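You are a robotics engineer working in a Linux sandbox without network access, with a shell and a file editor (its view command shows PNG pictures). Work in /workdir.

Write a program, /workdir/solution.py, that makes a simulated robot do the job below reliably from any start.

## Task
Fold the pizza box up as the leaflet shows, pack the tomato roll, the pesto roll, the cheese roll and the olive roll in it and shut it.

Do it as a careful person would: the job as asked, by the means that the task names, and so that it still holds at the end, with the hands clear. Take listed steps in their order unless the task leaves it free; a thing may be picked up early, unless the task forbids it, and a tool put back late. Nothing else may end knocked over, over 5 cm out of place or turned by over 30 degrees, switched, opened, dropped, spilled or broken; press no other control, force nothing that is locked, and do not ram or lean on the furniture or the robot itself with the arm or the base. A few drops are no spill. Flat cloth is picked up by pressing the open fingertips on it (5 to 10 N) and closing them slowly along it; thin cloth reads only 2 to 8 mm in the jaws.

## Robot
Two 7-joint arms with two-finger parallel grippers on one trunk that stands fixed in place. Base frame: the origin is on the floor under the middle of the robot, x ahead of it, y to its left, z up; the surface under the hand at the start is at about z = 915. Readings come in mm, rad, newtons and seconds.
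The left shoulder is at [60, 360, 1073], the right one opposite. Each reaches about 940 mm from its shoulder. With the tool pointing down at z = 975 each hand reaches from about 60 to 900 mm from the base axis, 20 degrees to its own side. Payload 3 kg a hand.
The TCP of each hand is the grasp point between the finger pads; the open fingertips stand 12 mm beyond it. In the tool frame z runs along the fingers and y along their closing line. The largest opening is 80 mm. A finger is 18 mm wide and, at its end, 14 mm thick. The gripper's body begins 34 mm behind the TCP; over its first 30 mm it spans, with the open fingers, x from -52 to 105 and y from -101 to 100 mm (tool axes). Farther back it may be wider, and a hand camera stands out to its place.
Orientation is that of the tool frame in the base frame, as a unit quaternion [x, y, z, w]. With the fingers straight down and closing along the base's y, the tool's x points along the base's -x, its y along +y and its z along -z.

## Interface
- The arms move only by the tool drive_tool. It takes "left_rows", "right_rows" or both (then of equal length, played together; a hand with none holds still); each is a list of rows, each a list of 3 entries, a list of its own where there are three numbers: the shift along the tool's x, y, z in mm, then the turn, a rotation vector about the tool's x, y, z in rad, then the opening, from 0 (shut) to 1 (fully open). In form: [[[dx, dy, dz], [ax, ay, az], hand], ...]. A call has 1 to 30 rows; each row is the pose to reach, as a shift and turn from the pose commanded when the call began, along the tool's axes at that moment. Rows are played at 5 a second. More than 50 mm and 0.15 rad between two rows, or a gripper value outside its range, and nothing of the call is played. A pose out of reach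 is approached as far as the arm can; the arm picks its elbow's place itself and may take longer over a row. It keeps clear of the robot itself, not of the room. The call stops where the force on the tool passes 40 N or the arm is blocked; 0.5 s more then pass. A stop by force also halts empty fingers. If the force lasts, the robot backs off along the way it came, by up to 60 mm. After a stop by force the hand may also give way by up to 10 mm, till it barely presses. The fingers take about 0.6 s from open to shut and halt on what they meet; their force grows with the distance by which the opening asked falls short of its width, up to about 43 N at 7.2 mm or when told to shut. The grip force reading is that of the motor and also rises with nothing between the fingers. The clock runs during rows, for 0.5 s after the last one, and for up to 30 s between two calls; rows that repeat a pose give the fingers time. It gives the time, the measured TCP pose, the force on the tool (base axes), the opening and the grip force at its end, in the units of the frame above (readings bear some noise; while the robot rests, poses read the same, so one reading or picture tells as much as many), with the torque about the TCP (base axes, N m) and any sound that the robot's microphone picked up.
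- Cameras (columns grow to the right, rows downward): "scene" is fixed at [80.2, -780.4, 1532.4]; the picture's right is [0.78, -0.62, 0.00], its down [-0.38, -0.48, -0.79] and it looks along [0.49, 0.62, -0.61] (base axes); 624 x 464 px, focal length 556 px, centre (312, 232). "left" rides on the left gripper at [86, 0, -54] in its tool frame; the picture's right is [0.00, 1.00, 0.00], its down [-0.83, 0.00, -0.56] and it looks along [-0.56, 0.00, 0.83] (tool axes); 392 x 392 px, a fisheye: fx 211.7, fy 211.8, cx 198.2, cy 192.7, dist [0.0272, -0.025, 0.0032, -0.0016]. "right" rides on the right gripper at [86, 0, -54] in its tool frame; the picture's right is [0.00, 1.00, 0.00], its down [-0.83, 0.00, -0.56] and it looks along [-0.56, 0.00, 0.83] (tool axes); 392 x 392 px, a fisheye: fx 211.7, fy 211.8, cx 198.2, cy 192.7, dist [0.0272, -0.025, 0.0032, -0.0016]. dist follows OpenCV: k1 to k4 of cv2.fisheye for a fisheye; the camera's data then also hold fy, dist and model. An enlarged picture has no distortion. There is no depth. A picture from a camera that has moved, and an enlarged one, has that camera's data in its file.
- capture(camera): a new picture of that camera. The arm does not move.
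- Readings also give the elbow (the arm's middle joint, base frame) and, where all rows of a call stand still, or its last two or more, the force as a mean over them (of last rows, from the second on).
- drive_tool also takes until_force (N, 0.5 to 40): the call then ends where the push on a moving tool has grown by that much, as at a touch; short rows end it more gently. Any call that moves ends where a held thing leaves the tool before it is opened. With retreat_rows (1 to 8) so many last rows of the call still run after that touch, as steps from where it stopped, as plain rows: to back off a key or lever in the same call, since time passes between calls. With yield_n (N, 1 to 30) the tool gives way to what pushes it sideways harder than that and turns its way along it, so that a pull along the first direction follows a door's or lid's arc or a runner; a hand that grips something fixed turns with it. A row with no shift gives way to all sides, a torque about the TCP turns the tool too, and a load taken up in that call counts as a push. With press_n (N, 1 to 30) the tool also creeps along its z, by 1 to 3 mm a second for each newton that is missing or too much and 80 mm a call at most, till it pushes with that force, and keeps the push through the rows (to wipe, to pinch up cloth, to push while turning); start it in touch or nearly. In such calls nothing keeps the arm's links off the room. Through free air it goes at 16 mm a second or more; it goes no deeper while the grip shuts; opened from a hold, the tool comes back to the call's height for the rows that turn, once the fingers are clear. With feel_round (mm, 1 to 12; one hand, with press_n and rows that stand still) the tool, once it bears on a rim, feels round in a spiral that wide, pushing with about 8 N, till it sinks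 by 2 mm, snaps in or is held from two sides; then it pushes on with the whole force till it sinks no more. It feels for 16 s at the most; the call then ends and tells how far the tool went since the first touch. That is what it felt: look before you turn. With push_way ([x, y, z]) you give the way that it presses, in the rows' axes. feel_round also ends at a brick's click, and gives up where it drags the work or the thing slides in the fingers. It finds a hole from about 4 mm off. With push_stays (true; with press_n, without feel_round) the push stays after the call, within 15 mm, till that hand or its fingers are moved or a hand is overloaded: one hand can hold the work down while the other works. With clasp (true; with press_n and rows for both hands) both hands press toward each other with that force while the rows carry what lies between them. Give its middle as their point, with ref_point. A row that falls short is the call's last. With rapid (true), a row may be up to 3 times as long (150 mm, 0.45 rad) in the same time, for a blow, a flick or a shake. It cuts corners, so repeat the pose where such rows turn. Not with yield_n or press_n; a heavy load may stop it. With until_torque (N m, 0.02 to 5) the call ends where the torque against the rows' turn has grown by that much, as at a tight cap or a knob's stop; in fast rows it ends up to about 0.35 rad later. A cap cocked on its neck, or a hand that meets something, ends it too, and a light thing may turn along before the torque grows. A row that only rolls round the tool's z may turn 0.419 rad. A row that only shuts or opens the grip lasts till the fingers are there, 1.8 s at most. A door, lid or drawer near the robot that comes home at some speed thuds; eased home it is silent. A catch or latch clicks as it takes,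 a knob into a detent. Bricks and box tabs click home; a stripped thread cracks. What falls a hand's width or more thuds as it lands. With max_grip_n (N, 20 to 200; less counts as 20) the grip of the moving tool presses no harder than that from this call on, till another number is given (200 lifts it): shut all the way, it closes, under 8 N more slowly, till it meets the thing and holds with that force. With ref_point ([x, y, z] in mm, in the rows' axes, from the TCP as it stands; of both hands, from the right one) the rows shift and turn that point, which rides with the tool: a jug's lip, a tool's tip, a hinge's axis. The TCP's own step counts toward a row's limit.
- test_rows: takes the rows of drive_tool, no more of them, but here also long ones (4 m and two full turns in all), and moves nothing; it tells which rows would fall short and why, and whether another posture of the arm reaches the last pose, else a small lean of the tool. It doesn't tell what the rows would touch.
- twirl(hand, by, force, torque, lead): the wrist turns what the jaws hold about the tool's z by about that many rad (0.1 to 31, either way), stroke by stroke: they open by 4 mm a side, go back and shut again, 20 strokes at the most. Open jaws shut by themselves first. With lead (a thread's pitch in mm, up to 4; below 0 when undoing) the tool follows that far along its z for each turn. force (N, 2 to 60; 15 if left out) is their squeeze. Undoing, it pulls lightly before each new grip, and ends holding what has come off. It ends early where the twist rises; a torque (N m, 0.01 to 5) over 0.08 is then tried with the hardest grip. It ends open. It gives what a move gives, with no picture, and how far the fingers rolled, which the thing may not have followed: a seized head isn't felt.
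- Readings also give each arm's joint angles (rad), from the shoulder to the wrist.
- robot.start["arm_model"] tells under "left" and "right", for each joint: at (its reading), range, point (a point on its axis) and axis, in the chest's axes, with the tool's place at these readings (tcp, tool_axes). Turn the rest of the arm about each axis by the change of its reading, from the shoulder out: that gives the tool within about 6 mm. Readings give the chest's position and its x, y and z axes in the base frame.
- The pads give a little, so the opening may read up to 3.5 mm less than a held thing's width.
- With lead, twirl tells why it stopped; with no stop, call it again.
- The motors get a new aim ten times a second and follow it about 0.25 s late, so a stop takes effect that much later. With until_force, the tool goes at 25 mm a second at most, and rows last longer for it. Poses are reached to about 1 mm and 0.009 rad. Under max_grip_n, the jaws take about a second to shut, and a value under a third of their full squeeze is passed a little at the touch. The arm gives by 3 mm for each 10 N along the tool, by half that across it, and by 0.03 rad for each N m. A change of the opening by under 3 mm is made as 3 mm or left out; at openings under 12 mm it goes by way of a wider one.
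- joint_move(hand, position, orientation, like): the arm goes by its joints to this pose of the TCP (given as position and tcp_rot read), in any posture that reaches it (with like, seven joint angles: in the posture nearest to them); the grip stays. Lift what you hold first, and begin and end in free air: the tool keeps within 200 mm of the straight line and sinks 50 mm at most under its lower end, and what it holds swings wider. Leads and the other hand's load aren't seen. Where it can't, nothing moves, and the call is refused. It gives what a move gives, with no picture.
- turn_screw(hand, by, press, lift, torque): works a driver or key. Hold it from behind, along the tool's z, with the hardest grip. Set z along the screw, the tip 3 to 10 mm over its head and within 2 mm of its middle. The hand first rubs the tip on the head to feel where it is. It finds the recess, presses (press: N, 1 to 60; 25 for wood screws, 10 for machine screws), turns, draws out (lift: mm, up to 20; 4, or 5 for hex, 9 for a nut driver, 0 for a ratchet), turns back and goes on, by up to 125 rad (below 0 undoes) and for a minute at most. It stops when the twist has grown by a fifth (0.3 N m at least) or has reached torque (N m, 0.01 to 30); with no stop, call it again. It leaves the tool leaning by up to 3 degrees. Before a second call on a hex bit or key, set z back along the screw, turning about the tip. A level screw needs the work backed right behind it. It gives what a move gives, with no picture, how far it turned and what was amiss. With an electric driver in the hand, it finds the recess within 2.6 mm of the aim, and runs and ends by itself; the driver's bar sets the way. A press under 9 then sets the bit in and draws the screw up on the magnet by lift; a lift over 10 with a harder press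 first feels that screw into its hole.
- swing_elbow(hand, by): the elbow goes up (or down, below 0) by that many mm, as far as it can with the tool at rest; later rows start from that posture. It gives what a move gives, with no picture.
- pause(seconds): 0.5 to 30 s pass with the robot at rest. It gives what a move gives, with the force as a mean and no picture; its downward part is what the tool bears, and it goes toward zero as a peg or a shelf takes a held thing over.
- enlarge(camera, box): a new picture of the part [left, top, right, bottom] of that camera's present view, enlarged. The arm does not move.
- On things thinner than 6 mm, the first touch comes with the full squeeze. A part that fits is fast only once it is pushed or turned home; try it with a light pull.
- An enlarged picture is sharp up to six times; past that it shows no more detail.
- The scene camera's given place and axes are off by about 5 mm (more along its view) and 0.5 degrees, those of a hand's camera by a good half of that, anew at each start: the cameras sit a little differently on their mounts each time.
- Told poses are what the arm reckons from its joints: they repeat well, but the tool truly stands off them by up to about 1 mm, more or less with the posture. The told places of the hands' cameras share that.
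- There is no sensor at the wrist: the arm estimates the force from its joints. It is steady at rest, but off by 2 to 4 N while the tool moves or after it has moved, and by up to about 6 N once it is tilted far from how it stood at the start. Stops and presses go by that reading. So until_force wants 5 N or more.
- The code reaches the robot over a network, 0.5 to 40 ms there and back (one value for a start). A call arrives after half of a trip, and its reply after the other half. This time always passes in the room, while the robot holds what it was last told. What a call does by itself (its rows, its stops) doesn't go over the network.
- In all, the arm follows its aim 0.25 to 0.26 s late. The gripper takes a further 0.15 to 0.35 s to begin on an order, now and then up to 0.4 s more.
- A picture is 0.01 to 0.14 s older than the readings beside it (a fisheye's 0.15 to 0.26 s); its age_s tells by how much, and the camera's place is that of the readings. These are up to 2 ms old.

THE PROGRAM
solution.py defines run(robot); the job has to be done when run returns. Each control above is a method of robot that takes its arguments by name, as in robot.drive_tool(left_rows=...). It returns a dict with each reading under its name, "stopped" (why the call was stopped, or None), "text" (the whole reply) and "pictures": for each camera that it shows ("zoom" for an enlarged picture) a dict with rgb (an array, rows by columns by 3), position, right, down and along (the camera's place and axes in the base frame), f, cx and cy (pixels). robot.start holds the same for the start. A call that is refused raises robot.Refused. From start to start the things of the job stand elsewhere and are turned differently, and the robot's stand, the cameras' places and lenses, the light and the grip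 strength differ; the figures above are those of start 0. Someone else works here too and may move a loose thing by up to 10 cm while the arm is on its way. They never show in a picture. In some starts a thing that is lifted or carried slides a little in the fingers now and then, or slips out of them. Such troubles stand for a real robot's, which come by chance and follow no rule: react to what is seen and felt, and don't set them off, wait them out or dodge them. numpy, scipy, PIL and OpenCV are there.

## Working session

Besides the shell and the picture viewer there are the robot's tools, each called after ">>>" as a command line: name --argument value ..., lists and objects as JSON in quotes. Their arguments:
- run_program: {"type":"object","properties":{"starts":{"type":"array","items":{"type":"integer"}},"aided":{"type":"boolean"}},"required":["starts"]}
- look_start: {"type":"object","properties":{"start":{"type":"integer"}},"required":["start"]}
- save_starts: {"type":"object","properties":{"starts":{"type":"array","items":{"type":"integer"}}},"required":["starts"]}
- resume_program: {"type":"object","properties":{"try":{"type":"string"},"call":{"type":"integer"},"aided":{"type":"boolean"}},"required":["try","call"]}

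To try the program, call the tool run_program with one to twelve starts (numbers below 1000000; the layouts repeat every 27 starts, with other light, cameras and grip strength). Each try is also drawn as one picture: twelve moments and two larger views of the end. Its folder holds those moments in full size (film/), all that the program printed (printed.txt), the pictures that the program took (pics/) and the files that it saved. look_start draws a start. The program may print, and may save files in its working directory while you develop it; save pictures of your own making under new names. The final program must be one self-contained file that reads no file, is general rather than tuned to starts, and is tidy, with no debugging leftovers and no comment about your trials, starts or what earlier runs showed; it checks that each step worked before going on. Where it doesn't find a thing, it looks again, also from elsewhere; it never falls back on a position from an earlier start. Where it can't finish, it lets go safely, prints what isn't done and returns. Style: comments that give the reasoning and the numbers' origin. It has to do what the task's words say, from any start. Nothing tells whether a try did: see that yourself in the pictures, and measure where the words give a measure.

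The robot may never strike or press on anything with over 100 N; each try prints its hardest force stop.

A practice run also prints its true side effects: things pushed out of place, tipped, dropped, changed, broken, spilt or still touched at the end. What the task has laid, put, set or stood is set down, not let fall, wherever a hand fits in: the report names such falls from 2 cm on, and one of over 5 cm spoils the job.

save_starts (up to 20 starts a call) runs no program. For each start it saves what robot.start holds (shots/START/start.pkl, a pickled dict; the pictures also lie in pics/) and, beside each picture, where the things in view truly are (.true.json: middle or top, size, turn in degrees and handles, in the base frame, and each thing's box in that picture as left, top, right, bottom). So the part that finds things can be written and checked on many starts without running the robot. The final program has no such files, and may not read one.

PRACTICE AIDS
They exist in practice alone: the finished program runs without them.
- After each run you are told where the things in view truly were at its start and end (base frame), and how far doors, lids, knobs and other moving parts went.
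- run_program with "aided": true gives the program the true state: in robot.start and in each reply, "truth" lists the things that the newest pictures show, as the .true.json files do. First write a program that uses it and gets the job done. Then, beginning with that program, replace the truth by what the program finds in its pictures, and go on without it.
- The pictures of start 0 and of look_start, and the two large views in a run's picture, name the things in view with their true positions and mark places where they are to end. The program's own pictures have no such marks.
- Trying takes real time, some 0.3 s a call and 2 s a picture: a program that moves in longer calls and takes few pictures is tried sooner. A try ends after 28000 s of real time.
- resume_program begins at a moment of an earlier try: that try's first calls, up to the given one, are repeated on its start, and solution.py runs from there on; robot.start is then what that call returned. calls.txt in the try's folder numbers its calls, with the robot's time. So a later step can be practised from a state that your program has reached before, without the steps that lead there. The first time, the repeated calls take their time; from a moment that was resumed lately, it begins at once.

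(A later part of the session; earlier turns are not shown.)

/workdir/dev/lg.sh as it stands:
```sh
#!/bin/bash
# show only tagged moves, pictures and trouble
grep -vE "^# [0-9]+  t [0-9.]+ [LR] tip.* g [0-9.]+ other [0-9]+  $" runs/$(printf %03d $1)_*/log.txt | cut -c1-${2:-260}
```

```bash
cd /workdir; dev/lg.sh 22 200 | sed 's/ L_lid_wing=1//' | tail -n +12; ls runs/022_start0/pics/*.png | xargs -n1 basename | tr '\n' ' '
```

```text
# 19 b95 t 37.6 L tip [ 73.2 -65.1 240.2] err [0. 0. 0.] F [-1.9 -0.6  0.9] w 2.6 g 42.8 other 1 stopped in row 5 (left hand): the force on the tool passed its limit at 42 N (the readings 
# 20 up t 40.5 L tip [ 51.4 -65.3 205.1] err [-2.1 -0.3  0.8] F [ 0.3  1.5 -0.3] w 2.6 g 43.1 other 2  
# 21 down t 45.8 L tip [ -6.3 -64.6  26.4] err [-2.1  0.4  1.2] F [-1.1 -0.1  1.6] w 2.6 g 42.8 other 1  
# 22 back t 47.5 L tip [ 10.1 -64.4  23.4] err [-1.6  0.6  1.1] F [-1.3  0.3  1.6] w 2.6 g 42.6 other 1  
# 25  R_side=51 L_side=14 | box [598.0, -207.0, 917.0] -180.0 tilt 0
# 28 hold t 55.9 L tip [  -3.6 -176.8    3.4] err [0. 0. 0.] F [ 1.6 -3.3 13.9] w 80.0 g 0.0 other 1  
# 31 side 1 t 68.6 R tip [67.1 29.1 25.4] err [ 0.6 -0.8  2.5] F [ 4.2 -1.   6.9] w 0.0 g 33.2 other 15  
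# 32  R_side=138 R_back_ear=-5 R_front_ear=-5 L_side=14 | box [602.0, -207.0, 916.0] -179.0 tilt 0
# 34  R_front_ear=-1 R_side=80 R_back_ear=-1 L_side=14 | box [602.0, -207.0, 917.0] -179.0 tilt 0
# 37 side -1 t 83.3 R tip [-66.   29.2  22.6] err [ 0.5 -0.8 -0.3] F [-0.7  0.8  1. ] w 0.0 g 33.3 other 16  
# 38  L_side=14 R_front_ear=-1 R_side=80 | box [601.0, -207.0, 917.0] -179.0 tilt 0
# 40  R_front_ear=-1 L_side=14 R_side=80 | box [601.0, -207.0, 917.0] -179.0 tilt 0
# 42 ear -1 1 t 93.9 R tip [-48.7  86.7  25.4] err [ 0.4 -0.2 -0.6] F [-0.1  1.6  0.2] w 0.0 g 33.8 other 16  
# 43  R_front_ear=-1 L_side=14 R_back_ear=-1 | box [601.0, -207.0, 917.0] -179.0 tilt 0
# 47 ear 1 1 t 101.1 R tip [ 57.5 115.7  27.8] err [0. 0. 0.] F [-0.9  0.1 -0.6] w 0.0 g 33.3 other 1 stopped in row 11 (left hand): the force on the tool passed its limit at 40 N (the reading 
# 48  R_back_ear=27 R_front_ear=-1 R_side=90 | box [620.0, -194.0, 917.0] -176.0 tilt 0
# 52  R_front_ear=-1 R_back_ear=21 | box [626.0, -188.0, 917.0] -176.0 tilt 0
# 55 hold t 110.8 R tip [ -0.3 209.7   3.2] err [0. 0. 0.] F [ 4.6 -0.  14.5] w 79.7 g 0.1 other 2  
# 57 ear -1 -1 t 121.0 L tip [-49.1 -86.7  26. ] err [-0.1  0.2  0. ] F [-0.9 -1.4  1.2] w 0.0 g 33.2 other 15  
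# 58  L_side=14 | box [626.0, -188.0, 917.0] -176.0 tilt 0
# 62 ear 1 -1 t 128.8 L tip [ 46.3 -91.3  28.3] err [0. 0. 0.] F [-1.6 -2.   1.6] w 0.0 g 32.8 other 3 stopped in row 15 (right hand): the force on the tool passed its limit at 40 N (the readin 
# 63  R_front_ear=74 wall_top=1 inner_wall=1 R_lid_wing=1 R_back_ear=21 R_side=91 | box [648.0, -210.0, 917.0] -180.0 tilt 0
# 67  R_front_ear=43 R_back_ear=21 wall_top=1 inner_wall=1 R_lid_wing=1 R_side=80 | box [648.0, -211.0, 917.0] -180.0 tilt 0
# 70 grip t 140.1 L tip [ 92.1 -29.6  26.9] err [ 0.1  0.3 -0.6] F [-0.  -0.3  2.1] w 2.6 g 43.4 other 1  
# 71 pitch t 146.1 L tip [ 93.3 -76.1  71.2] err [1.3 1.4 3.5] F [-0.9  5.9  7. ] w 3.2 g 43.1 other 1  
# 72  R_side=78 R_front_ear=45 front_wall=15 R_back_ear=21 wall_top=10 inner_wall=6 back_wall=-3 L_side=9 | box [647.0, -169.0, 978.0] -179.0 tilt 31
# 76  R_side=78 R_front_ear=43 R_back_ear=21 front_wall=3 wall_top=1 inner_wall=1 L_side=10 | box [648.0, -208.0, 917.0] -179.0 tilt 0
# 79 hold t 157.5 R tip [ -0.  170.2   3.2] err [0. 0. 0.] F [ 4.5  0.7 15.1] w 80.0 g 0.1 other 1  
# 81 p1 t 166.5 L tip [   1.  -127.7   89.3] err [ 1.  -0.8 -0.6] F [-2.3 -1.7  0.9] w 44.5 g 0.2 other 15  
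# 82  wall_top=1 front_wall=3 R_back_ear=21 R_front_ear=43 inner_wall=1 R_lid_wing=1 L_back_ear=1 | box [648.0, -208.0, 917.0] -179.0 tilt 0
# 84  R_back_ear=21 inner_wall=1 R_lid_wing=1 wall_top=1 L_back_ear=1 front_wall=3 R_front_ear=43 | box [648.0, -208.0, 917.0] -179.0 tilt 0
# 86 p2 (52, 45) t 174.8 L tip [  -0.2 -144.5   83.5] err [-0.2  0.3 -0.6] F [-0.7  0.1 -0.1] w 44.5 g 0.1 other 15  
# 87  inner_wall=1 wall_top=1 front_wall=3 R_back_ear=21 R_front_ear=43 R_lid_wing=1 L_back_ear=1 | box [648.0, -208.0, 917.0] -179.0 tilt 0
# 88 p2 (80, 76) t 177.6 L tip [  0.2 -82.6  72. ] err [ 0.2 -0.  -0.4] F [-1.2 -0.9  0.1] w 44.5 g 0.2 other 15  
# 89  front_wall=3 R_front_ear=43 wall_top=1 R_back_ear=21 inner_wall=1 R_lid_wing=1 L_back_ear=1 | box [648.0, -208.0, 917.0] -179.0 tilt 0
# 90 p2 (87, 92) t 179.1 L tip [  0.7 -71.4  56.2] err [ 0.8 -0.2 -0.2] F [-1.6 -1.1  1.3] w 44.5 g 0.2 other 15  
# 91  front_wall=3 R_front_ear=43 wall_top=1 R_back_ear=21 inner_wall=1 R_lid_wing=1 R_side=78 | box [648.0, -208.0, 917.0] -179.0 tilt 0
# 92 p3 120 t 181.0 L tip [  1.  -74.2  35.3] err [ 1.   0.  -0.3] F [-0.4 -1.6  1.5] w 42.6 g 0.1 other 15  
# 93  front_wall=3 wall_top=1 R_front_ear=43 R_back_ear=21 inner_wall=1 R_lid_wing=1 R_side=78 | box [648.0, -208.0, 917.0] -179.0 tilt 0
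# 94 p3 150 t 183.2 L tip [  0.4 -80.   20.6] err [ 0.4 -0.1 -0.1] F [-0.2  0.3  1.2] w 27.5 g 0.0 other 15  
# 95  front_wall=3 wall_top=1 R_front_ear=43 inner_wall=1 R_back_ear=21 R_lid_wing=1 L_front_ear=4 | box [648.0, -208.0, 917.0] -179.0 tilt 0
# 96 p3 180 t 185.3 L tip [  0.3 -88.8  14.3] err [ 0.2 -0.6 -0.5] F [-2.2  0.6  0.2] w 9.0 g 0.0 other 15  
# 97  front_wall=3 wall_top=1 R_front_ear=43 inner_wall=1 R_back_ear=21 L_front_ear=4 R_lid_wing=1 | box [648.0, -208.0, 917.0] -179.0 tilt 0
# 100  R_back_ear=21 R_lid_wing=1 R_front_ear=43 L_back_ear=1 front_wall=3 wall_top=1 inner_wall=1 | box [648.0, -208.0, 917.0] -179.0 tilt 0
# 102  R_front_ear=43 front_wall=3 wall_top=1 R_back_ear=21 inner_wall=1 R_side=78 L_front_ear=4 R_lid_wing=1 | box [648.0, -208.0, 917.0] -179.0 tilt 0
000_left.png 000_right.png 000_scene.png 003_right.png 004_zoom.png 008_right.png 009_zoom.png 016_scene.png 023_zoom.png 036_zoom.png 045_zoom.png 048_zoom.png 053_zoom.png 056_zoom.png 060_zoom.png 066_zoom.png 071_zoom.png 079_zoom.png 085_zoom.png 089_zoom.png 096_zoom.png 100_zoom.png 108_zoom.png 110_zoom.png 113_zoom.png 116_zoom.png 118_zoom.png 120_zoom.png 122_zoom.png 124_zoom.png 128_zoom.png 130_zoom.png 
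```

```bash
cd /workdir; ls; ls dev; cat dev/lib0.py
```

```text
dev
geo.py
pics
runs
shots
solution.py
start0
e1.py
e10.py
e11.py
e12.py
e13.py
e14.py
e15.py
e16.py
e17.py
e18.py
e2.py
e3.py
e4.py
e5.py
e6.py
e7.py
e8.py
e9.py
lg.sh
lib0.py
sheet.py
steps.py
import numpy as np
from scipy.spatial.transform import Rotation as Rot
np.set_printoptions(precision=1,suppress=True,linewidth=200)
def rv(v): return Rot.from_rotvec(v).as_matrix()
def rz(d): return rv([0,0,np.radians(d)])
def ry(d): return rv([0,np.radians(d),0])
def rx(d): return rv([np.radians(d),0,0])
TIP=12.0
_f=open('log.txt','w')
def print(*a):
    _f.write(' '.join(str(x) for x in a)+'\n'); _f.flush()

class Quit(Exception): pass
def run(robot):
    try: main(robot)
    except Quit: pass
class Dev:
    def __init__(s,robot):
        s.r=robot; s.last=robot.start; s.T={}; s.n=0
        s.cmd={h:s.meas(h) for h in('left','right')}
        s.op={h:min(1,s.last[h+'_gripper_width']/80) for h in('left','right')}
        s.note(robot.start); s.frame()
    def meas(s,h): return np.array(s.last[h+'_position'],float),Rot.from_quat(s.last[h+'_tcp_rot']).as_matrix()
    def note(s,r):
        if 'left_position' in r: s.last=r
        for t in r.get('truth',[]) or []: s.T[t['name']]=t
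    def frame(s):
        if 'pizza box' not in s.T: s.look()
        b=s.T['pizza box']; s.c=np.array([b['centre'][0],b['centre'][1],915.0]); s.R=rz(b['yaw'])
    def W(s,p): return s.c+s.R@np.array(p,float)
    def B(s,p): return s.R.T@(np.array(p,float)-s.c)
    def angles(s,r):
        return ' '.join(f"{t['name'][10:].replace('right','R').replace('left','L').replace(' ','_')}={t['now']:.0f}" for t in r.get('truth',[]) if 'now' in t and t['name'].startswith('pizza') and abs(t['now'])>.5)+''.join(f" | box {t['centre']} {t['yaw']} tilt {t['tilt']}" for t in r.get('truth',[]) if t['name']=='pizza box')
    def look(s,cam='scene',tag=''):
        r=s.r.capture(camera=cam); s.n+=1; s.note(r); print('#',s.n,tag,s.angles(r)); return r
    def zoom(s,p,half=110,cam='scene',tag=''):
        C=s.scene; d=s.W(p)-C['position']; z=d@C['along']; x=C['cx']+C['f']*(d@C['right'])/z; y=C['cy']+C['f']*(d@C['down'])/z; k=half*C['f']/z
        r=s.r.enlarge(camera=cam,box=[int(max(0,x-k*1.34)),int(max(0,y-k)),int(min(624,x+k*1.34)),int(min(464,y+k))]); s.n+=1; s.note(r); print('#',s.n,tag,s.angles(r)); return r
    def pose(s,tip,Rb):
        R=s.R@Rb; return s.W(tip)-TIP*R[:,2],R
    def tip(s,h):
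        p,R=s.meas(h); return s.B(p+TIP*R[:,2])
    def sync(s,h): s.cmd[h]=s.meas(h)
    def expand(s,h,way,step,astep):
        p0,R0=s.cmd[h]; o0=s.op[h]; out=[]
        for w in way:
            p,R=s.pose(w[0],w[1]); o=w[2] if len(w)>2 and w[2] is not None else o0
            d=Rot.from_matrix(R0.T@R).as_rotvec()
            n=max(1,int(np.ceil(max(np.linalg.norm(p-p0)/step,np.linalg.norm(d)/astep))))
            t0=p0+TIP*R0[:,2]; t1=p+TIP*R[:,2]
            for i in range(1,n+1):
                Ri=R0@rv(d*i/n); out.append((t0+(t1-t0)*i/n-TIP*Ri[:,2],Ri,o))
            p0,R0,o0=p,R,o
        return out
    def go(s,left=None,right=None,step=40,astep=0.13,tag='',hold=0,**kw):
        P={h:s.expand(h,w,step,astep) for h,w in(('left',left),('right',right)) if w}
        n=max(len(v) for v in P.values())+hold
        for h in P: P[h]+=[P[h][-1]]*(n-len(P[h]))
        for i in range(0,n,30):
            a={}
            for h in P:
                p0,R0=s.cmd[h]
                a[h+'_rows']=[[(R0.T@(p-p0)).tolist(),Rot.from_matrix(R0.T@R).as_rotvec().tolist(),float(o)] for p,R,o in P[h][i:i+30]]
            r=s.r.drive_tool(**a,**kw); s.n+=1; s.note(r)
            for h in P:
                p,R,o=P[h][i:i+30][-1]; s.cmd[h]=(p,R); s.op[h]=o
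            short='out of reach' in r['text']
            if r['stopped'] or 'press_n' in kw or short:
                for h in (('left','right') if r['stopped'] else P): s.sync(h)
            if r['stopped'] or short: break
        extra=[l for l in r['text'].split('\n') if not l.startswith(('left_','right_','t:','chest','left joints','right joints','stopped','stops so far'))]
        print('#',s.n,tag,'t',r['t'],' '.join(f"{h[0].upper()} tip {s.tip(h)} err {s.R.T@(s.meas(h)[0]-s.cmd[h][0])} F {s.R.T@np.array(r[h+'_ft_force'])} w {r[h+'_gripper_width']} g {r[h+'_grip_force']}" for h in P),f"other {np.linalg.norm(r[('left' if 'right' in P else 'right')+'_ft_force']):.0f}",(r['stopped'] or '')[:90],extra or '')
        if short: s.look(); raise Quit
        return r
# tool straight down, its x along the box's +u (towards the robot), turned by a about the vertical
DOWN=np.diag([1.,-1,-1])
def down(a=0): return rz(a)@DOWN
```

```bash
cd /workdir; cat dev/steps.py; cat dev/e18.py; cat dev/lg.sh; cat dev/sheet.py; ls tries 2>/dev/null | tail; ls -d */ 
```

```text
def wall(N,th,op,v=-65,bite=25,a=-90,hgt=48.5):
    w=np.array([np.sin(np.radians(th)),np.cos(np.radians(th))]); p=np.array(N)+(hgt-bite)*w
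    return ([p[0],v,p[1]],ry(th)@down(a),op)
def stepA(d):
    D=down(0)
    d.go(right=[([-155,45,100],D,1),([-155,45,8],D)])
    d.go(right=[([-155,45,0.5],D)],step=3)
    d.go(right=[([-143,45,0.5],D)],step=4)
    d.c=np.array([435+76.5,-195,915.]); d.R=rz(180)
    d.go(right=[([-143,45,0.5],D)],step=8,tag='drag')
    d.go(right=[([-150,45,60],D),([-100,45,260],D),([100,480,330],D)])
    d.look(); d.frame(); ue=76.5
    d.go(left=[([200,-150,200],ry(45)@down(-90),.35),wall([86.5+50,1.5],90,.35)],tag='pre')
    d.go(left=[wall([86.5,1.5],90,.35)],step=15)
    d.go(left=[wall([86.5,1.5],90,0)],hold=3,tag='grip')
    F=np.array([ue-22,1.5]); way=[]
    for ph in np.arange(10,80.1,10):
        f=np.radians(ph); uN=86.5+(F[0]+221.5*np.cos(np.radians(80))-86.5)*ph/80
        way.append(wall([uN,1.5+221.5*np.sin(f)],90-ph-40*(ph/80)**2,0))
    d.go(left=way,step=20,astep=.1,tag='stand')
    def buck(b,ph,bias):
        B=np.radians(b); L=np.sqrt(173**2+48.5**2+2*173*48.5*np.cos(B)); g=np.degrees(np.arcsin(48.5*np.sin(B)/L))
        return wall(F+L*np.array([np.cos(np.radians(ph)),np.sin(np.radians(ph))]),90-(ph+g)-bias,0)
    d.zoom([50,50,100],230)
    for b in(20,30,40):
        d.go(left=[buck(b,80,40-b*.3)],tag=f'b{b}',hold=1,step=2)
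    d.go(left=[buck(b,80+(b-40)*8/55,28-(b-40)*.3) for b in np.arange(45,95.1,5)],tag='b95',hold=6)
    d.go(left=[buck(60,88,15),wall([60,225],0,0),wall([40,185],35,0)],tag='up',step=15)
    d.go(left=[wall([20,90],35,0),wall([0,2],20,0),wall([0,2],-10,0)],tag='down',step=15,hold=6)
    d.go(left=[wall([0,2],30,0)],tag='back')
    d.go(left=[wall([0,2],30,.3)],hold=3)
    d.go(left=[wall([0+50,90],30,.3),([0,-178,150],down(-90),1)])
    d.zoom([-50,50,50],230); d.frame()
def hold(d,h,v,a,u=0,sink=8):
    d.go(**{h:[([u,v,120],down(a),1),([u,v,12],down(a),1)]})
    d.go(**{h:[([u,v,0],down(a),1)]},step=5)
    d.go(**{h:[(d.tip(h),down(a),1)]},hold=4,tag='hold',press_n=15,push_stays=True)
def sidepush(s,a,v=30,r=36):
    f=np.radians(a); r=r if a>=90 else 48; p=np.array([86.5+r*np.cos(f)+1.5*np.sin(f),1.5+r*np.sin(f)-1.5*np.cos(f)])
    if a<90: p[1]-=12
    return ([s*(p[0]+9),v,p[1]],down(0),0)
def earpush(s,t,e,A,sig=81,r=38,z=26):
    f=np.radians(e); H=np.array([s*(86.5+32/np.tan(np.radians(sig))),t*88])
    dr=np.array([-s*np.sin(f),t*np.cos(f)]); n=np.array([s*np.cos(f),t*np.sin(f)])
    R=down(A); w=9*abs(n@R[:2,0])+15*abs(n@R[:2,1])+1.5
    p=H+r*dr+w*n
    return ([p[0],p[1],z],R,0)
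def ear(d,h,s,t,A,top=118):
    p,R,_=earpush(s,t,0,A); p=np.array(p)+[s*14,0,0]
    d.go(**{h:[(p+[0,0,70],R,0),(p,R,0)]})
    d.go(**{h:[earpush(s,t,e,A) for e in np.linspace(0,top,12)]},hold=15,step=12,tag=f'ear {s} {t}')
    d.zoom([s*50,t*90,20],100)
    q=earpush(s,t,top-25,A)
    d.go(**{h:[q,earpush(s,t,top-50,A),earpush(s,t,top-65,A)]},step=15)
    p=np.array(earpush(s,t,top-65,A)[0]); d.go(**{h:[(p+[0,0,70],R,0)]})
def stepB(d):
    hold(d,'left',-178,-90)
    for s in(1,-1):
        d.go(right=[([s*140,30,130],down(0),0),([s*140,30,27],down(0),0)])
        d.go(right=[sidepush(s,a) for a in(55,65,75,85,95,105,115,125,132,138,146)],step=8,hold=25,tag=f'side {s}')
        d.zoom([s*50,0,20],130)
        d.go(right=[sidepush(s,a) for a in(120,100,85,70)]+[([s*125,30,130],down(0),0)],step=15)
        d.zoom([s*50,0,20],130)
    for s in(-1,1): ear(d,'right',s,1,0)
    d.go(left=[([0,-178,100],down(-90),1)],right=[([0,210,120],down(90),1)])
    d.zoom([0,0,20],150); d.frame()
def stepC(d):
    hold(d,'right',210,90)
    for s in(-1,1): ear(d,'left',s,-1,0)
    d.go(right=[([0,210,120],down(90),1)])
    d.zoom([0,0,20],150); d.frame()

def about(pose,C,R,shift=(0,0,0)):
    C=np.array(C,float); return (C+R@(np.array(pose[0])-C)+shift,R@pose[1],pose[2])
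def stepD(d,P=55):
    g=lambda th,op,dz=0: wall([86.5,1.5+dz],th,op,v=-30,bite=22)
    d.go(left=[g(12,.4,90),g(12,.4)],step=25)
    d.go(left=[g(12,0)],hold=3,tag='grip')
    way=[about(g(12,0),[0,-91.5,1.5],rx(p),[0,0,1*min(1,p/20)]) for p in np.arange(0,P+.1,5)]
    d.go(left=way,hold=15,tag="pitch"); d.zoom([0,-50,60],200)
    d.go(left=way[::-2]+[g(12,0)])
    d.go(left=[g(12,.4)],hold=3); d.go(left=[g(12,.4,100)])
    d.zoom([0,-90,20],130); d.frame()
def dirn(a): return np.array([-np.cos(np.radians(a)),np.sin(np.radians(a))])
C0=np.array([-91.5,1.5])
def chain(a,b,r): return C0+48*dirn(a)+7*dirn(a+b/2)+r*dirn(a+b)
def finger(p,lean,w,off):
    # the point of the inner finger's tip that lies off mm behind its pad face is put at p=(v,z)
    R=rx(lean)@down(0); y=rx(lean)@np.array([0,1.,0])
    return (np.array([0,p[0],p[1]])-y*(w/2+off),R,w/80)
def stepE1(d,a0=26):
    hold(d,'right',170,90)
    W=45
    def p1(a): return finger(C0+102.5*dirn(a)+[-1.5,-14],0,W,15)
    q=p1(a0); p=np.array(q[0])+[0,-12,0]
    d.go(left=[(p+[0,0,80],q[1],W/80),(p,q[1],W/80)])
    d.go(left=[p1(a) for a in np.arange(a0,94.1,6)],tag='p1',step=12,hold=12); d.zoom([0,-90,40],130)
    d.go(left=[p1(a) for a in (80,70,60,50,40)]+[finger(C0+135*dirn(50),20,W,7)],step=15); d.zoom([0,-90,40],130)
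def stepE2(d,a0=50):
    W=45
    d.go(left=[finger(C0+112*dirn(a0),20,W,7),finger(C0+104*dirn(a0),20,W,7)],step=10)
    for S in (((a0,15),(a0,25),(a0,35),(a0+2,45)),((56,52),(62,58),(68,64),(74,70),(80,76)),((84,82),(87,88),(87,92))):
        d.go(left=[finger(chain(a,b,47.5)+[0,1],20*min(1,(87-a)/25),W,7) for a,b in S],tag=f'p2 {S[-1]}',hold=1,step=8); d.zoom([0,-90,40],130)
    def inner(b):
        r=40-6*(b-92)/88; v,z=chain(88,b,r)+1.5*dirn(b-2); vo=-95-8*max(0,(125-b)/33)+2*(b-92)/88; w=v-vo
        return finger((v,z-1),0,w,0)
    for B in((97,102,108,114,120),(125,130,135,140,145,150),(155,160,165,170,175,180)):
        r=d.go(left=[inner(b) for b in B],tag=f'p3 {B[-1]}',hold=2); d.zoom([0,-90,40],130)
        if r['stopped']: break
    q=(d.tip('left'),down(0))
    d.go(left=[(q[0],q[1],.4)],hold=3); d.go(left=[(np.array(q[0])+[0,0,100],q[1],.4)])
    d.zoom([0,-90,40],130)
    d.go(right=[([0,170,120],down(90),1)]); d.zoom([0,-90,40],130); d.frame()
def main(robot):
    d=Dev(robot); d.scene=robot.start['pictures']['scene']
    R=ry(34)@down(0)
    for v in(-60,220):
        d.go(right=[(np.array([0,v,330])-R@[86,0,-66],R,1)]); robot.pause(seconds=.5)
        d.look('right'); robot.enlarge(camera='right',box=[100,95,296,291])
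    stepA(d); stepB(d); stepC(d)
    d.go(right=[([50,330,300],down(45),1)])
    stepD(d); stepE1(d); stepE2(d)
#!/bin/bash
# show only tagged moves, pictures and trouble
grep -vE "^# [0-9]+  t [0-9.]+ [LR] tip.* g [0-9.]+ other [0-9]+  $" runs/$(printf %03d $1)_*/log.txt | cut -c1-${2:-260}
import sys,glob
from PIL import Image,ImageDraw
# usage: sheet.py run [cols] [w] [pattern/ids...]
run=sorted(glob.glob(f'/workdir/runs/{int(sys.argv[1]):03d}_*'))[0]
cols=int(sys.argv[2]); w=int(sys.argv[3]); sel=sys.argv[4:]
fs=[f for f in sorted(glob.glob(run+'/pics/*.png')) if not f.split('/')[-1].startswith('000')]
if sel and sel[0]=='film': fs=sorted(glob.glob(run+'/film/*.png')); sel=sel[1:]
if sel:
    if sel[0].isdigit(): fs=[f for f in fs if int(f.split('/')[-1].split('_')[0]) in map(int,sel)]
    else: fs=[f for f in fs if sel[0] in f.split('/')[-1]]
ims=[Image.open(f).convert('RGB') for f in fs]
h=max(int(w*i.height/i.width) for i in ims) if all(i.width==i.height for i in ims) else int(w*464/624)
W=Image.new('RGB',(w*cols,h*((len(ims)+cols-1)//cols)))
for k,(i,f) in enumerate(zip(ims,fs)):
    s=min(w/i.width,h/i.height); i=i.resize((int(i.width*s),int(i.height*s)),Image.LANCZOS); ImageDraw.Draw(i).text((3,3),f.split('/')[-1][:-4],fill=(255,255,0)); W.paste(i,((k%cols)*w,(k//cols)*h))
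W.save('/workdir/pics/s.png'); print(W.size,len(ims))
dev/
pics/
runs/
shots/
start0/
```

View /workdir/start0/pics/000_scene.png

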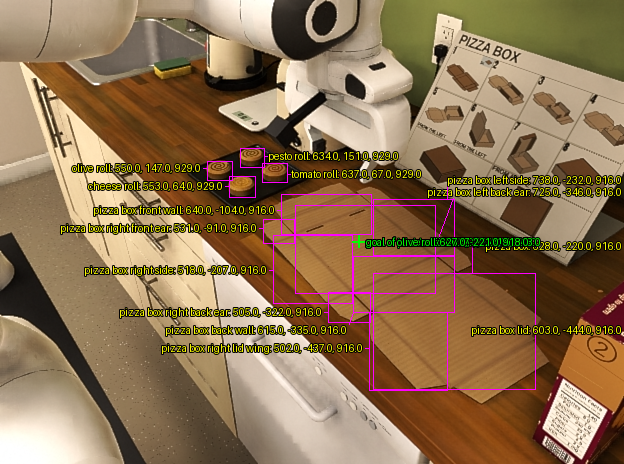

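```bash
cd /workdir; ls runs/022*/ runs/022*/pics; cat runs/022*/pics/003_right.json; echo; cat runs/022*/pics/004_zoom.json; cat geo.py; nproc; free -g
```

```text
runs/022_start0/:
calls.txt
film
film.png
log.txt
pics
printed.txt
solution.py

runs/022_start0/pics:
000_left.json
000_left.png
000_right.json
000_right.png
000_scene.json
000_scene.png
003_right.json
003_right.png
004_zoom.json
004_zoom.png
008_right.json
008_right.png
009_zoom.json
009_zoom.png
016_scene.json
016_scene.png
023_zoom.json
023_zoom.png
036_zoom.json
036_zoom.png
045_zoom.json
045_zoom.png
048_zoom.json
048_zoom.png
053_zoom.json
053_zoom.png
056_zoom.json
056_zoom.png
060_zoom.json
060_zoom.png
066_zoom.json
066_zoom.png
071_zoom.json
071_zoom.png
079_zoom.json
079_zoom.png
085_zoom.json
085_zoom.png
089_zoom.json
089_zoom.png
096_zoom.json
096_zoom.png
100_zoom.json
100_zoom.png
108_zoom.json
108_zoom.png
110_zoom.json
110_zoom.png
113_zoom.json
113_zoom.png
116_zoom.json
116_zoom.png
118_zoom.json
118_zoom.png
120_zoom.json
120_zoom.png
122_zoom.json
122_zoom.png
124_zoom.json
124_zoom.png
128_zoom.json
128_zoom.png
130_zoom.json
130_zoom.png
{"position": [634.2, -160.7, 1245.4], "right": [0.1082, 0.9941, 0.0], "down": [0.3699, -0.0403, 0.9282], "along": [0.9227, -0.1005, -0.3721], "f": 211.7, "cx": 198.2, "cy": 192.7, "fy": 211.8, "dist": [0.0272, -0.025, 0.0032, -0.0016], "model": "fisheye", "age_s": 0.206}
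{"position": [634.2, -160.7, 1245.4], "right": [0.1082, 0.9941, 0.0], "down": [0.3699, -0.0403, 0.9282], "along": [0.9227, -0.1005, -0.3721], "f": 364.5, "cx": 196.3, "cy": 195.1, "age_s": 0.226}import json,glob,numpy as np,pickle
seen={}
for s in range(14):
    T={}
    for f in glob.glob(f'shots/{s}/pics/*.true.json'):
        for t in json.load(open(f))['things']: T[t['name']]=t
    b=T['pizza box']; c=np.array(b['centre']); y=np.radians(b['yaw'])
    R=np.array([[np.cos(y),-np.sin(y),0],[np.sin(y),np.cos(y),0],[0,0,1]])
    st=pickle.load(open(f'shots/{s}/start.pkl','rb'))
    print(s,b['centre'],b['size'],b['yaw'],'rolls',[(k[:2],T[k]['centre'][:2],T[k]['size'][0],T[k]['size'][2]) for k in T if 'roll' in k and 'box' not in k],st['left_position'],st['right_position'],st['chest position'],st['pictures']['scene']['position'])
    for k,t in T.items():
        if 'pivot' in t:
            seen.setdefault(k,[]).append(np.r_[R.T@(np.array(t['pivot'])-c),R.T@(np.array(t['centre'])-c),R.T@np.array(t['axis']),R.T@(np.array(t['handles'][0])-c) if 'handles' in t else [0,0,0],t['shut_open']])
        elif k not in seen: seen[k]=None; print('   ',t)
np.set_printoptions(precision=1,suppress=True,linewidth=200)
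for k,v in seen.items():
    if v: print(k,len(v),np.mean(v,0),np.std(v,0).max())
2
               total        used        free      shared  buff/cache   available
Mem:               3           0           3           0           0           3
Swap:              0           0           0
```

```bash
cd /workdir; python3 dev/sheet.py 22 2 500 3 4 8 9; dev/lg.sh 22 230 | head -60
```

```text
(1000, 1000) 4
# 2   | box [628.0, -220.0, 916.0] 174.0 tilt 0
# 4   | box [628.0, -220.0, 916.0] 174.0 tilt 0
# 8 drag t 14.4 R tip [-141.9   44.9    0.5] err [ 1.1 -0.1  0. ] F [-0.3  1.3  0.7] w 80.0 g 0.0 other 2  
# 10   | box [510.0, -206.0, 917.0] 180.0 tilt 0
# 11 pre t 24.2 L tip [160.1 -65.2   1.8] err [ 0.1 -0.2  0.3] F [1.5 3.5 0.9] w 28.2 g 0.0 other 1  
# 13 grip t 27.2 L tip [109.7 -65.4   1.6] err [-0.3 -0.4  0.1] F [1.9 4.  0.5] w 2.6 g 42.9 other 1  
# 14 stand t 33.0 L tip [ 81.  -65.2 241.4] err [-0.1 -0.2  1.4] F [-2.4 -2.2  2.3] w 2.6 g 42.7 other 1  
# 15  R_side=35 back_wall=-1 L_side=3 | box [426.0, -206.0, 1048.0] -180.0 tilt 84
# 16 b20 t 33.9 L tip [ 81.3 -65.4 241.3] err [-0.1 -0.4  3.3] F [-1.6 -1.1  7.7] w 2.6 g 43.1 other 1  
# 17 b30 t 35.0 L tip [ 81.5 -65.2 241.3] err [ 0.2 -0.2  5.8] F [-0.8 -2.1 12. ] w 2.6 g 42.9 other 1  
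# 18 b40 t 36.1 L tip [ 83.1 -65.2 240.8] err [ 2.1 -0.2  9. ] F [-2.6 -2.8 20.6] w 2.6 g 43.2 other 2  
# 19 b95 t 37.6 L tip [ 73.2 -65.1 240.2] err [0. 0. 0.] F [-1.9 -0.6  0.9] w 2.6 g 42.8 other 1 stopped in row 5 (left hand): the force on the tool passed its limit at 42 N (the readings 
# 20 up t 40.5 L tip [ 51.4 -65.3 205.1] err [-2.1 -0.3  0.8] F [ 0.3  1.5 -0.3] w 2.6 g 43.1 other 2  
# 21 down t 45.8 L tip [ -6.3 -64.6  26.4] err [-2.1  0.4  1.2] F [-1.1 -0.1  1.6] w 2.6 g 42.8 other 1  
# 22 back t 47.5 L tip [ 10.1 -64.4  23.4] err [-1.6  0.6  1.1] F [-1.3  0.3  1.6] w 2.6 g 42.6 other 1  
# 25  R_side=51 L_side=14 | box [598.0, -207.0, 917.0] -180.0 tilt 0
# 28 hold t 55.9 L tip [  -3.6 -176.8    3.4] err [0. 0. 0.] F [ 1.6 -3.3 13.9] w 80.0 g 0.0 other 1  
# 31 side 1 t 68.6 R tip [67.1 29.1 25.4] err [ 0.6 -0.8  2.5] F [ 4.2 -1.   6.9] w 0.0 g 33.2 other 15  
# 32  R_side=138 R_back_ear=-5 R_front_ear=-5 L_side=14 | box [602.0, -207.0, 916.0] -179.0 tilt 0
# 34  R_front_ear=-1 R_side=80 R_back_ear=-1 L_side=14 | box [602.0, -207.0, 917.0] -179.0 tilt 0
# 37 side -1 t 83.3 R tip [-66.   29.2  22.6] err [ 0.5 -0.8 -0.3] F [-0.7  0.8  1. ] w 0.0 g 33.3 other 16  
# 38  L_side=14 R_front_ear=-1 R_side=80 | box [601.0, -207.0, 917.0] -179.0 tilt 0
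# 40  R_front_ear=-1 L_side=14 R_side=80 | box [601.0, -207.0, 917.0] -179.0 tilt 0
# 42 ear -1 1 t 93.9 R tip [-48.7  86.7  25.4] err [ 0.4 -0.2 -0.6] F [-0.1  1.6  0.2] w 0.0 g 33.8 other 16  
# 43  R_front_ear=-1 L_side=14 R_back_ear=-1 | box [601.0, -207.0, 917.0] -179.0 tilt 0
# 47 ear 1 1 t 101.1 R tip [ 57.5 115.7  27.8] err [0. 0. 0.] F [-0.9  0.1 -0.6] w 0.0 g 33.3 other 1 stopped in row 11 (left hand): the force on the tool passed its limit at 40 N (the reading 
# 48  R_back_ear=27 R_front_ear=-1 R_side=90 | box [620.0, -194.0, 917.0] -176.0 tilt 0
# 52  R_front_ear=-1 R_back_ear=21 | box [626.0, -188.0, 917.0] -176.0 tilt 0
# 55 hold t 110.8 R tip [ -0.3 209.7   3.2] err [0. 0. 0.] F [ 4.6 -0.  14.5] w 79.7 g 0.1 other 2  
# 57 ear -1 -1 t 121.0 L tip [-49.1 -86.7  26. ] err [-0.1  0.2  0. ] F [-0.9 -1.4  1.2] w 0.0 g 33.2 other 15  
# 58  L_lid_wing=1 L_side=14 | box [626.0, -188.0, 917.0] -176.0 tilt 0
# 62 ear 1 -1 t 128.8 L tip [ 46.3 -91.3  28.3] err [0. 0. 0.] F [-1.6 -2.   1.6] w 0.0 g 32.8 other 3 stopped in row 15 (right hand): the force on the tool passed its limit at 40 N (the readin 
# 63  R_front_ear=74 wall_top=1 inner_wall=1 R_lid_wing=1 R_back_ear=21 R_side=91 L_lid_wing=1 | box [648.0, -210.0, 917.0] -180.0 tilt 0
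# 67  R_front_ear=43 R_back_ear=21 wall_top=1 inner_wall=1 R_lid_wing=1 R_side=80 L_lid_wing=1 | box [648.0, -211.0, 917.0] -180.0 tilt 0
# 70 grip t 140.1 L tip [ 92.1 -29.6  26.9] err [ 0.1  0.3 -0.6] F [-0.  -0.3  2.1] w 2.6 g 43.4 other 1  
# 71 pitch t 146.1 L tip [ 93.3 -76.1  71.2] err [1.3 1.4 3.5] F [-0.9  5.9  7. ] w 3.2 g 43.1 other 1  
# 72  R_side=78 R_front_ear=45 front_wall=15 R_back_ear=21 wall_top=10 inner_wall=6 back_wall=-3 L_side=9 | box [647.0, -169.0, 978.0] -179.0 tilt 31
# 76  R_side=78 R_front_ear=43 R_back_ear=21 front_wall=3 wall_top=1 inner_wall=1 L_side=10 | box [648.0, -208.0, 917.0] -179.0 tilt 0
# 79 hold t 157.5 R tip [ -0.  170.2   3.2] err [0. 0. 0.] F [ 4.5  0.7 15.1] w 80.0 g 0.1 other 1  
# 81 p1 t 166.5 L tip [   1.  -127.7   89.3] err [ 1.  -0.8 -0.6] F [-2.3 -1.7  0.9] w 44.5 g 0.2 other 15  
# 82  wall_top=1 front_wall=3 R_back_ear=21 R_front_ear=43 inner_wall=1 R_lid_wing=1 L_lid_wing=1 L_back_ear=1 | box [648.0, -208.0, 917.0] -179.0 tilt 0
# 84  R_back_ear=21 inner_wall=1 R_lid_wing=1 L_lid_wing=1 wall_top=1 L_back_ear=1 front_wall=3 R_front_ear=43 | box [648.0, -208.0, 917.0] -179.0 tilt 0
# 86 p2 (52, 45) t 174.8 L tip [  -0.2 -144.5   83.5] err [-0.2  0.3 -0.6] F [-0.7  0.1 -0.1] w 44.5 g 0.1 other 15  
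# 87  inner_wall=1 wall_top=1 front_wall=3 R_back_ear=21 R_front_ear=43 R_lid_wing=1 L_lid_wing=1 L_back_ear=1 | box [648.0, -208.0, 917.0] -179.0 tilt 0
# 88 p2 (80, 76) t 177.6 L tip [  0.2 -82.6  72. ] err [ 0.2 -0.  -0.4] F [-1.2 -0.9  0.1] w 44.5 g 0.2 other 15  
# 89  front_wall=3 R_front_ear=43 wall_top=1 R_back_ear=21 inner_wall=1 R_lid_wing=1 L_lid_wing=1 L_back_ear=1 | box [648.0, -208.0, 917.0] -179.0 tilt 0
# 90 p2 (87, 92) t 179.1 L tip [  0.7 -71.4  56.2] err [ 0.8 -0.2 -0.2] F [-1.6 -1.1  1.3] w 44.5 g 0.2 other 15  
# 91  front_wall=3 R_front_ear=43 wall_top=1 R_back_ear=21 inner_wall=1 R_lid_wing=1 L_lid_wing=1 R_side=78 | box [648.0, -208.0, 917.0] -179.0 tilt 0
# 92 p3 120 t 181.0 L tip [  1.  -74.2  35.3] err [ 1.   0.  -0.3] F [-0.4 -1.6  1.5] w 42.6 g 0.1 other 15  
# 93  front_wall=3 wall_top=1 R_front_ear=43 R_back_ear=21 inner_wall=1 R_lid_wing=1 L_lid_wing=1 R_side=78 | box [648.0, -208.0, 917.0] -179.0 tilt 0
# 94 p3 150 t 183.2 L tip [  0.4 -80.   20.6] err [ 0.4 -0.1 -0.1] F [-0.2  0.3  1.2] w 27.5 g 0.0 other 15  
# 95  front_wall=3 wall_top=1 R_front_ear=43 inner_wall=1 R_back_ear=21 R_lid_wing=1 L_lid_wing=1 L_front_ear=4 | box [648.0, -208.0, 917.0] -179.0 tilt 0
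# 96 p3 180 t 185.3 L tip [  0.3 -88.8  14.3] err [ 0.2 -0.6 -0.5] F [-2.2  0.6  0.2] w 9.0 g 0.0 other 15  
# 97  front_wall=3 wall_top=1 R_front_ear=43 inner_wall=1 R_back_ear=21 L_front_ear=4 R_lid_wing=1 L_lid_wing=1 | box [648.0, -208.0, 917.0] -179.0 tilt 0
# 100  R_back_ear=21 R_lid_wing=1 L_lid_wing=1 R_front_ear=43 L_back_ear=1 front_wall=3 wall_top=1 inner_wall=1 | box [648.0, -208.0, 917.0] -179.0 tilt 0
# 102  R_front_ear=43 front_wall=3 wall_top=1 R_back_ear=21 inner_wall=1 R_side=78 L_front_ear=4 R_lid_wing=1 | box [648.0, -208.0, 917.0] -179.0 tilt 0
```

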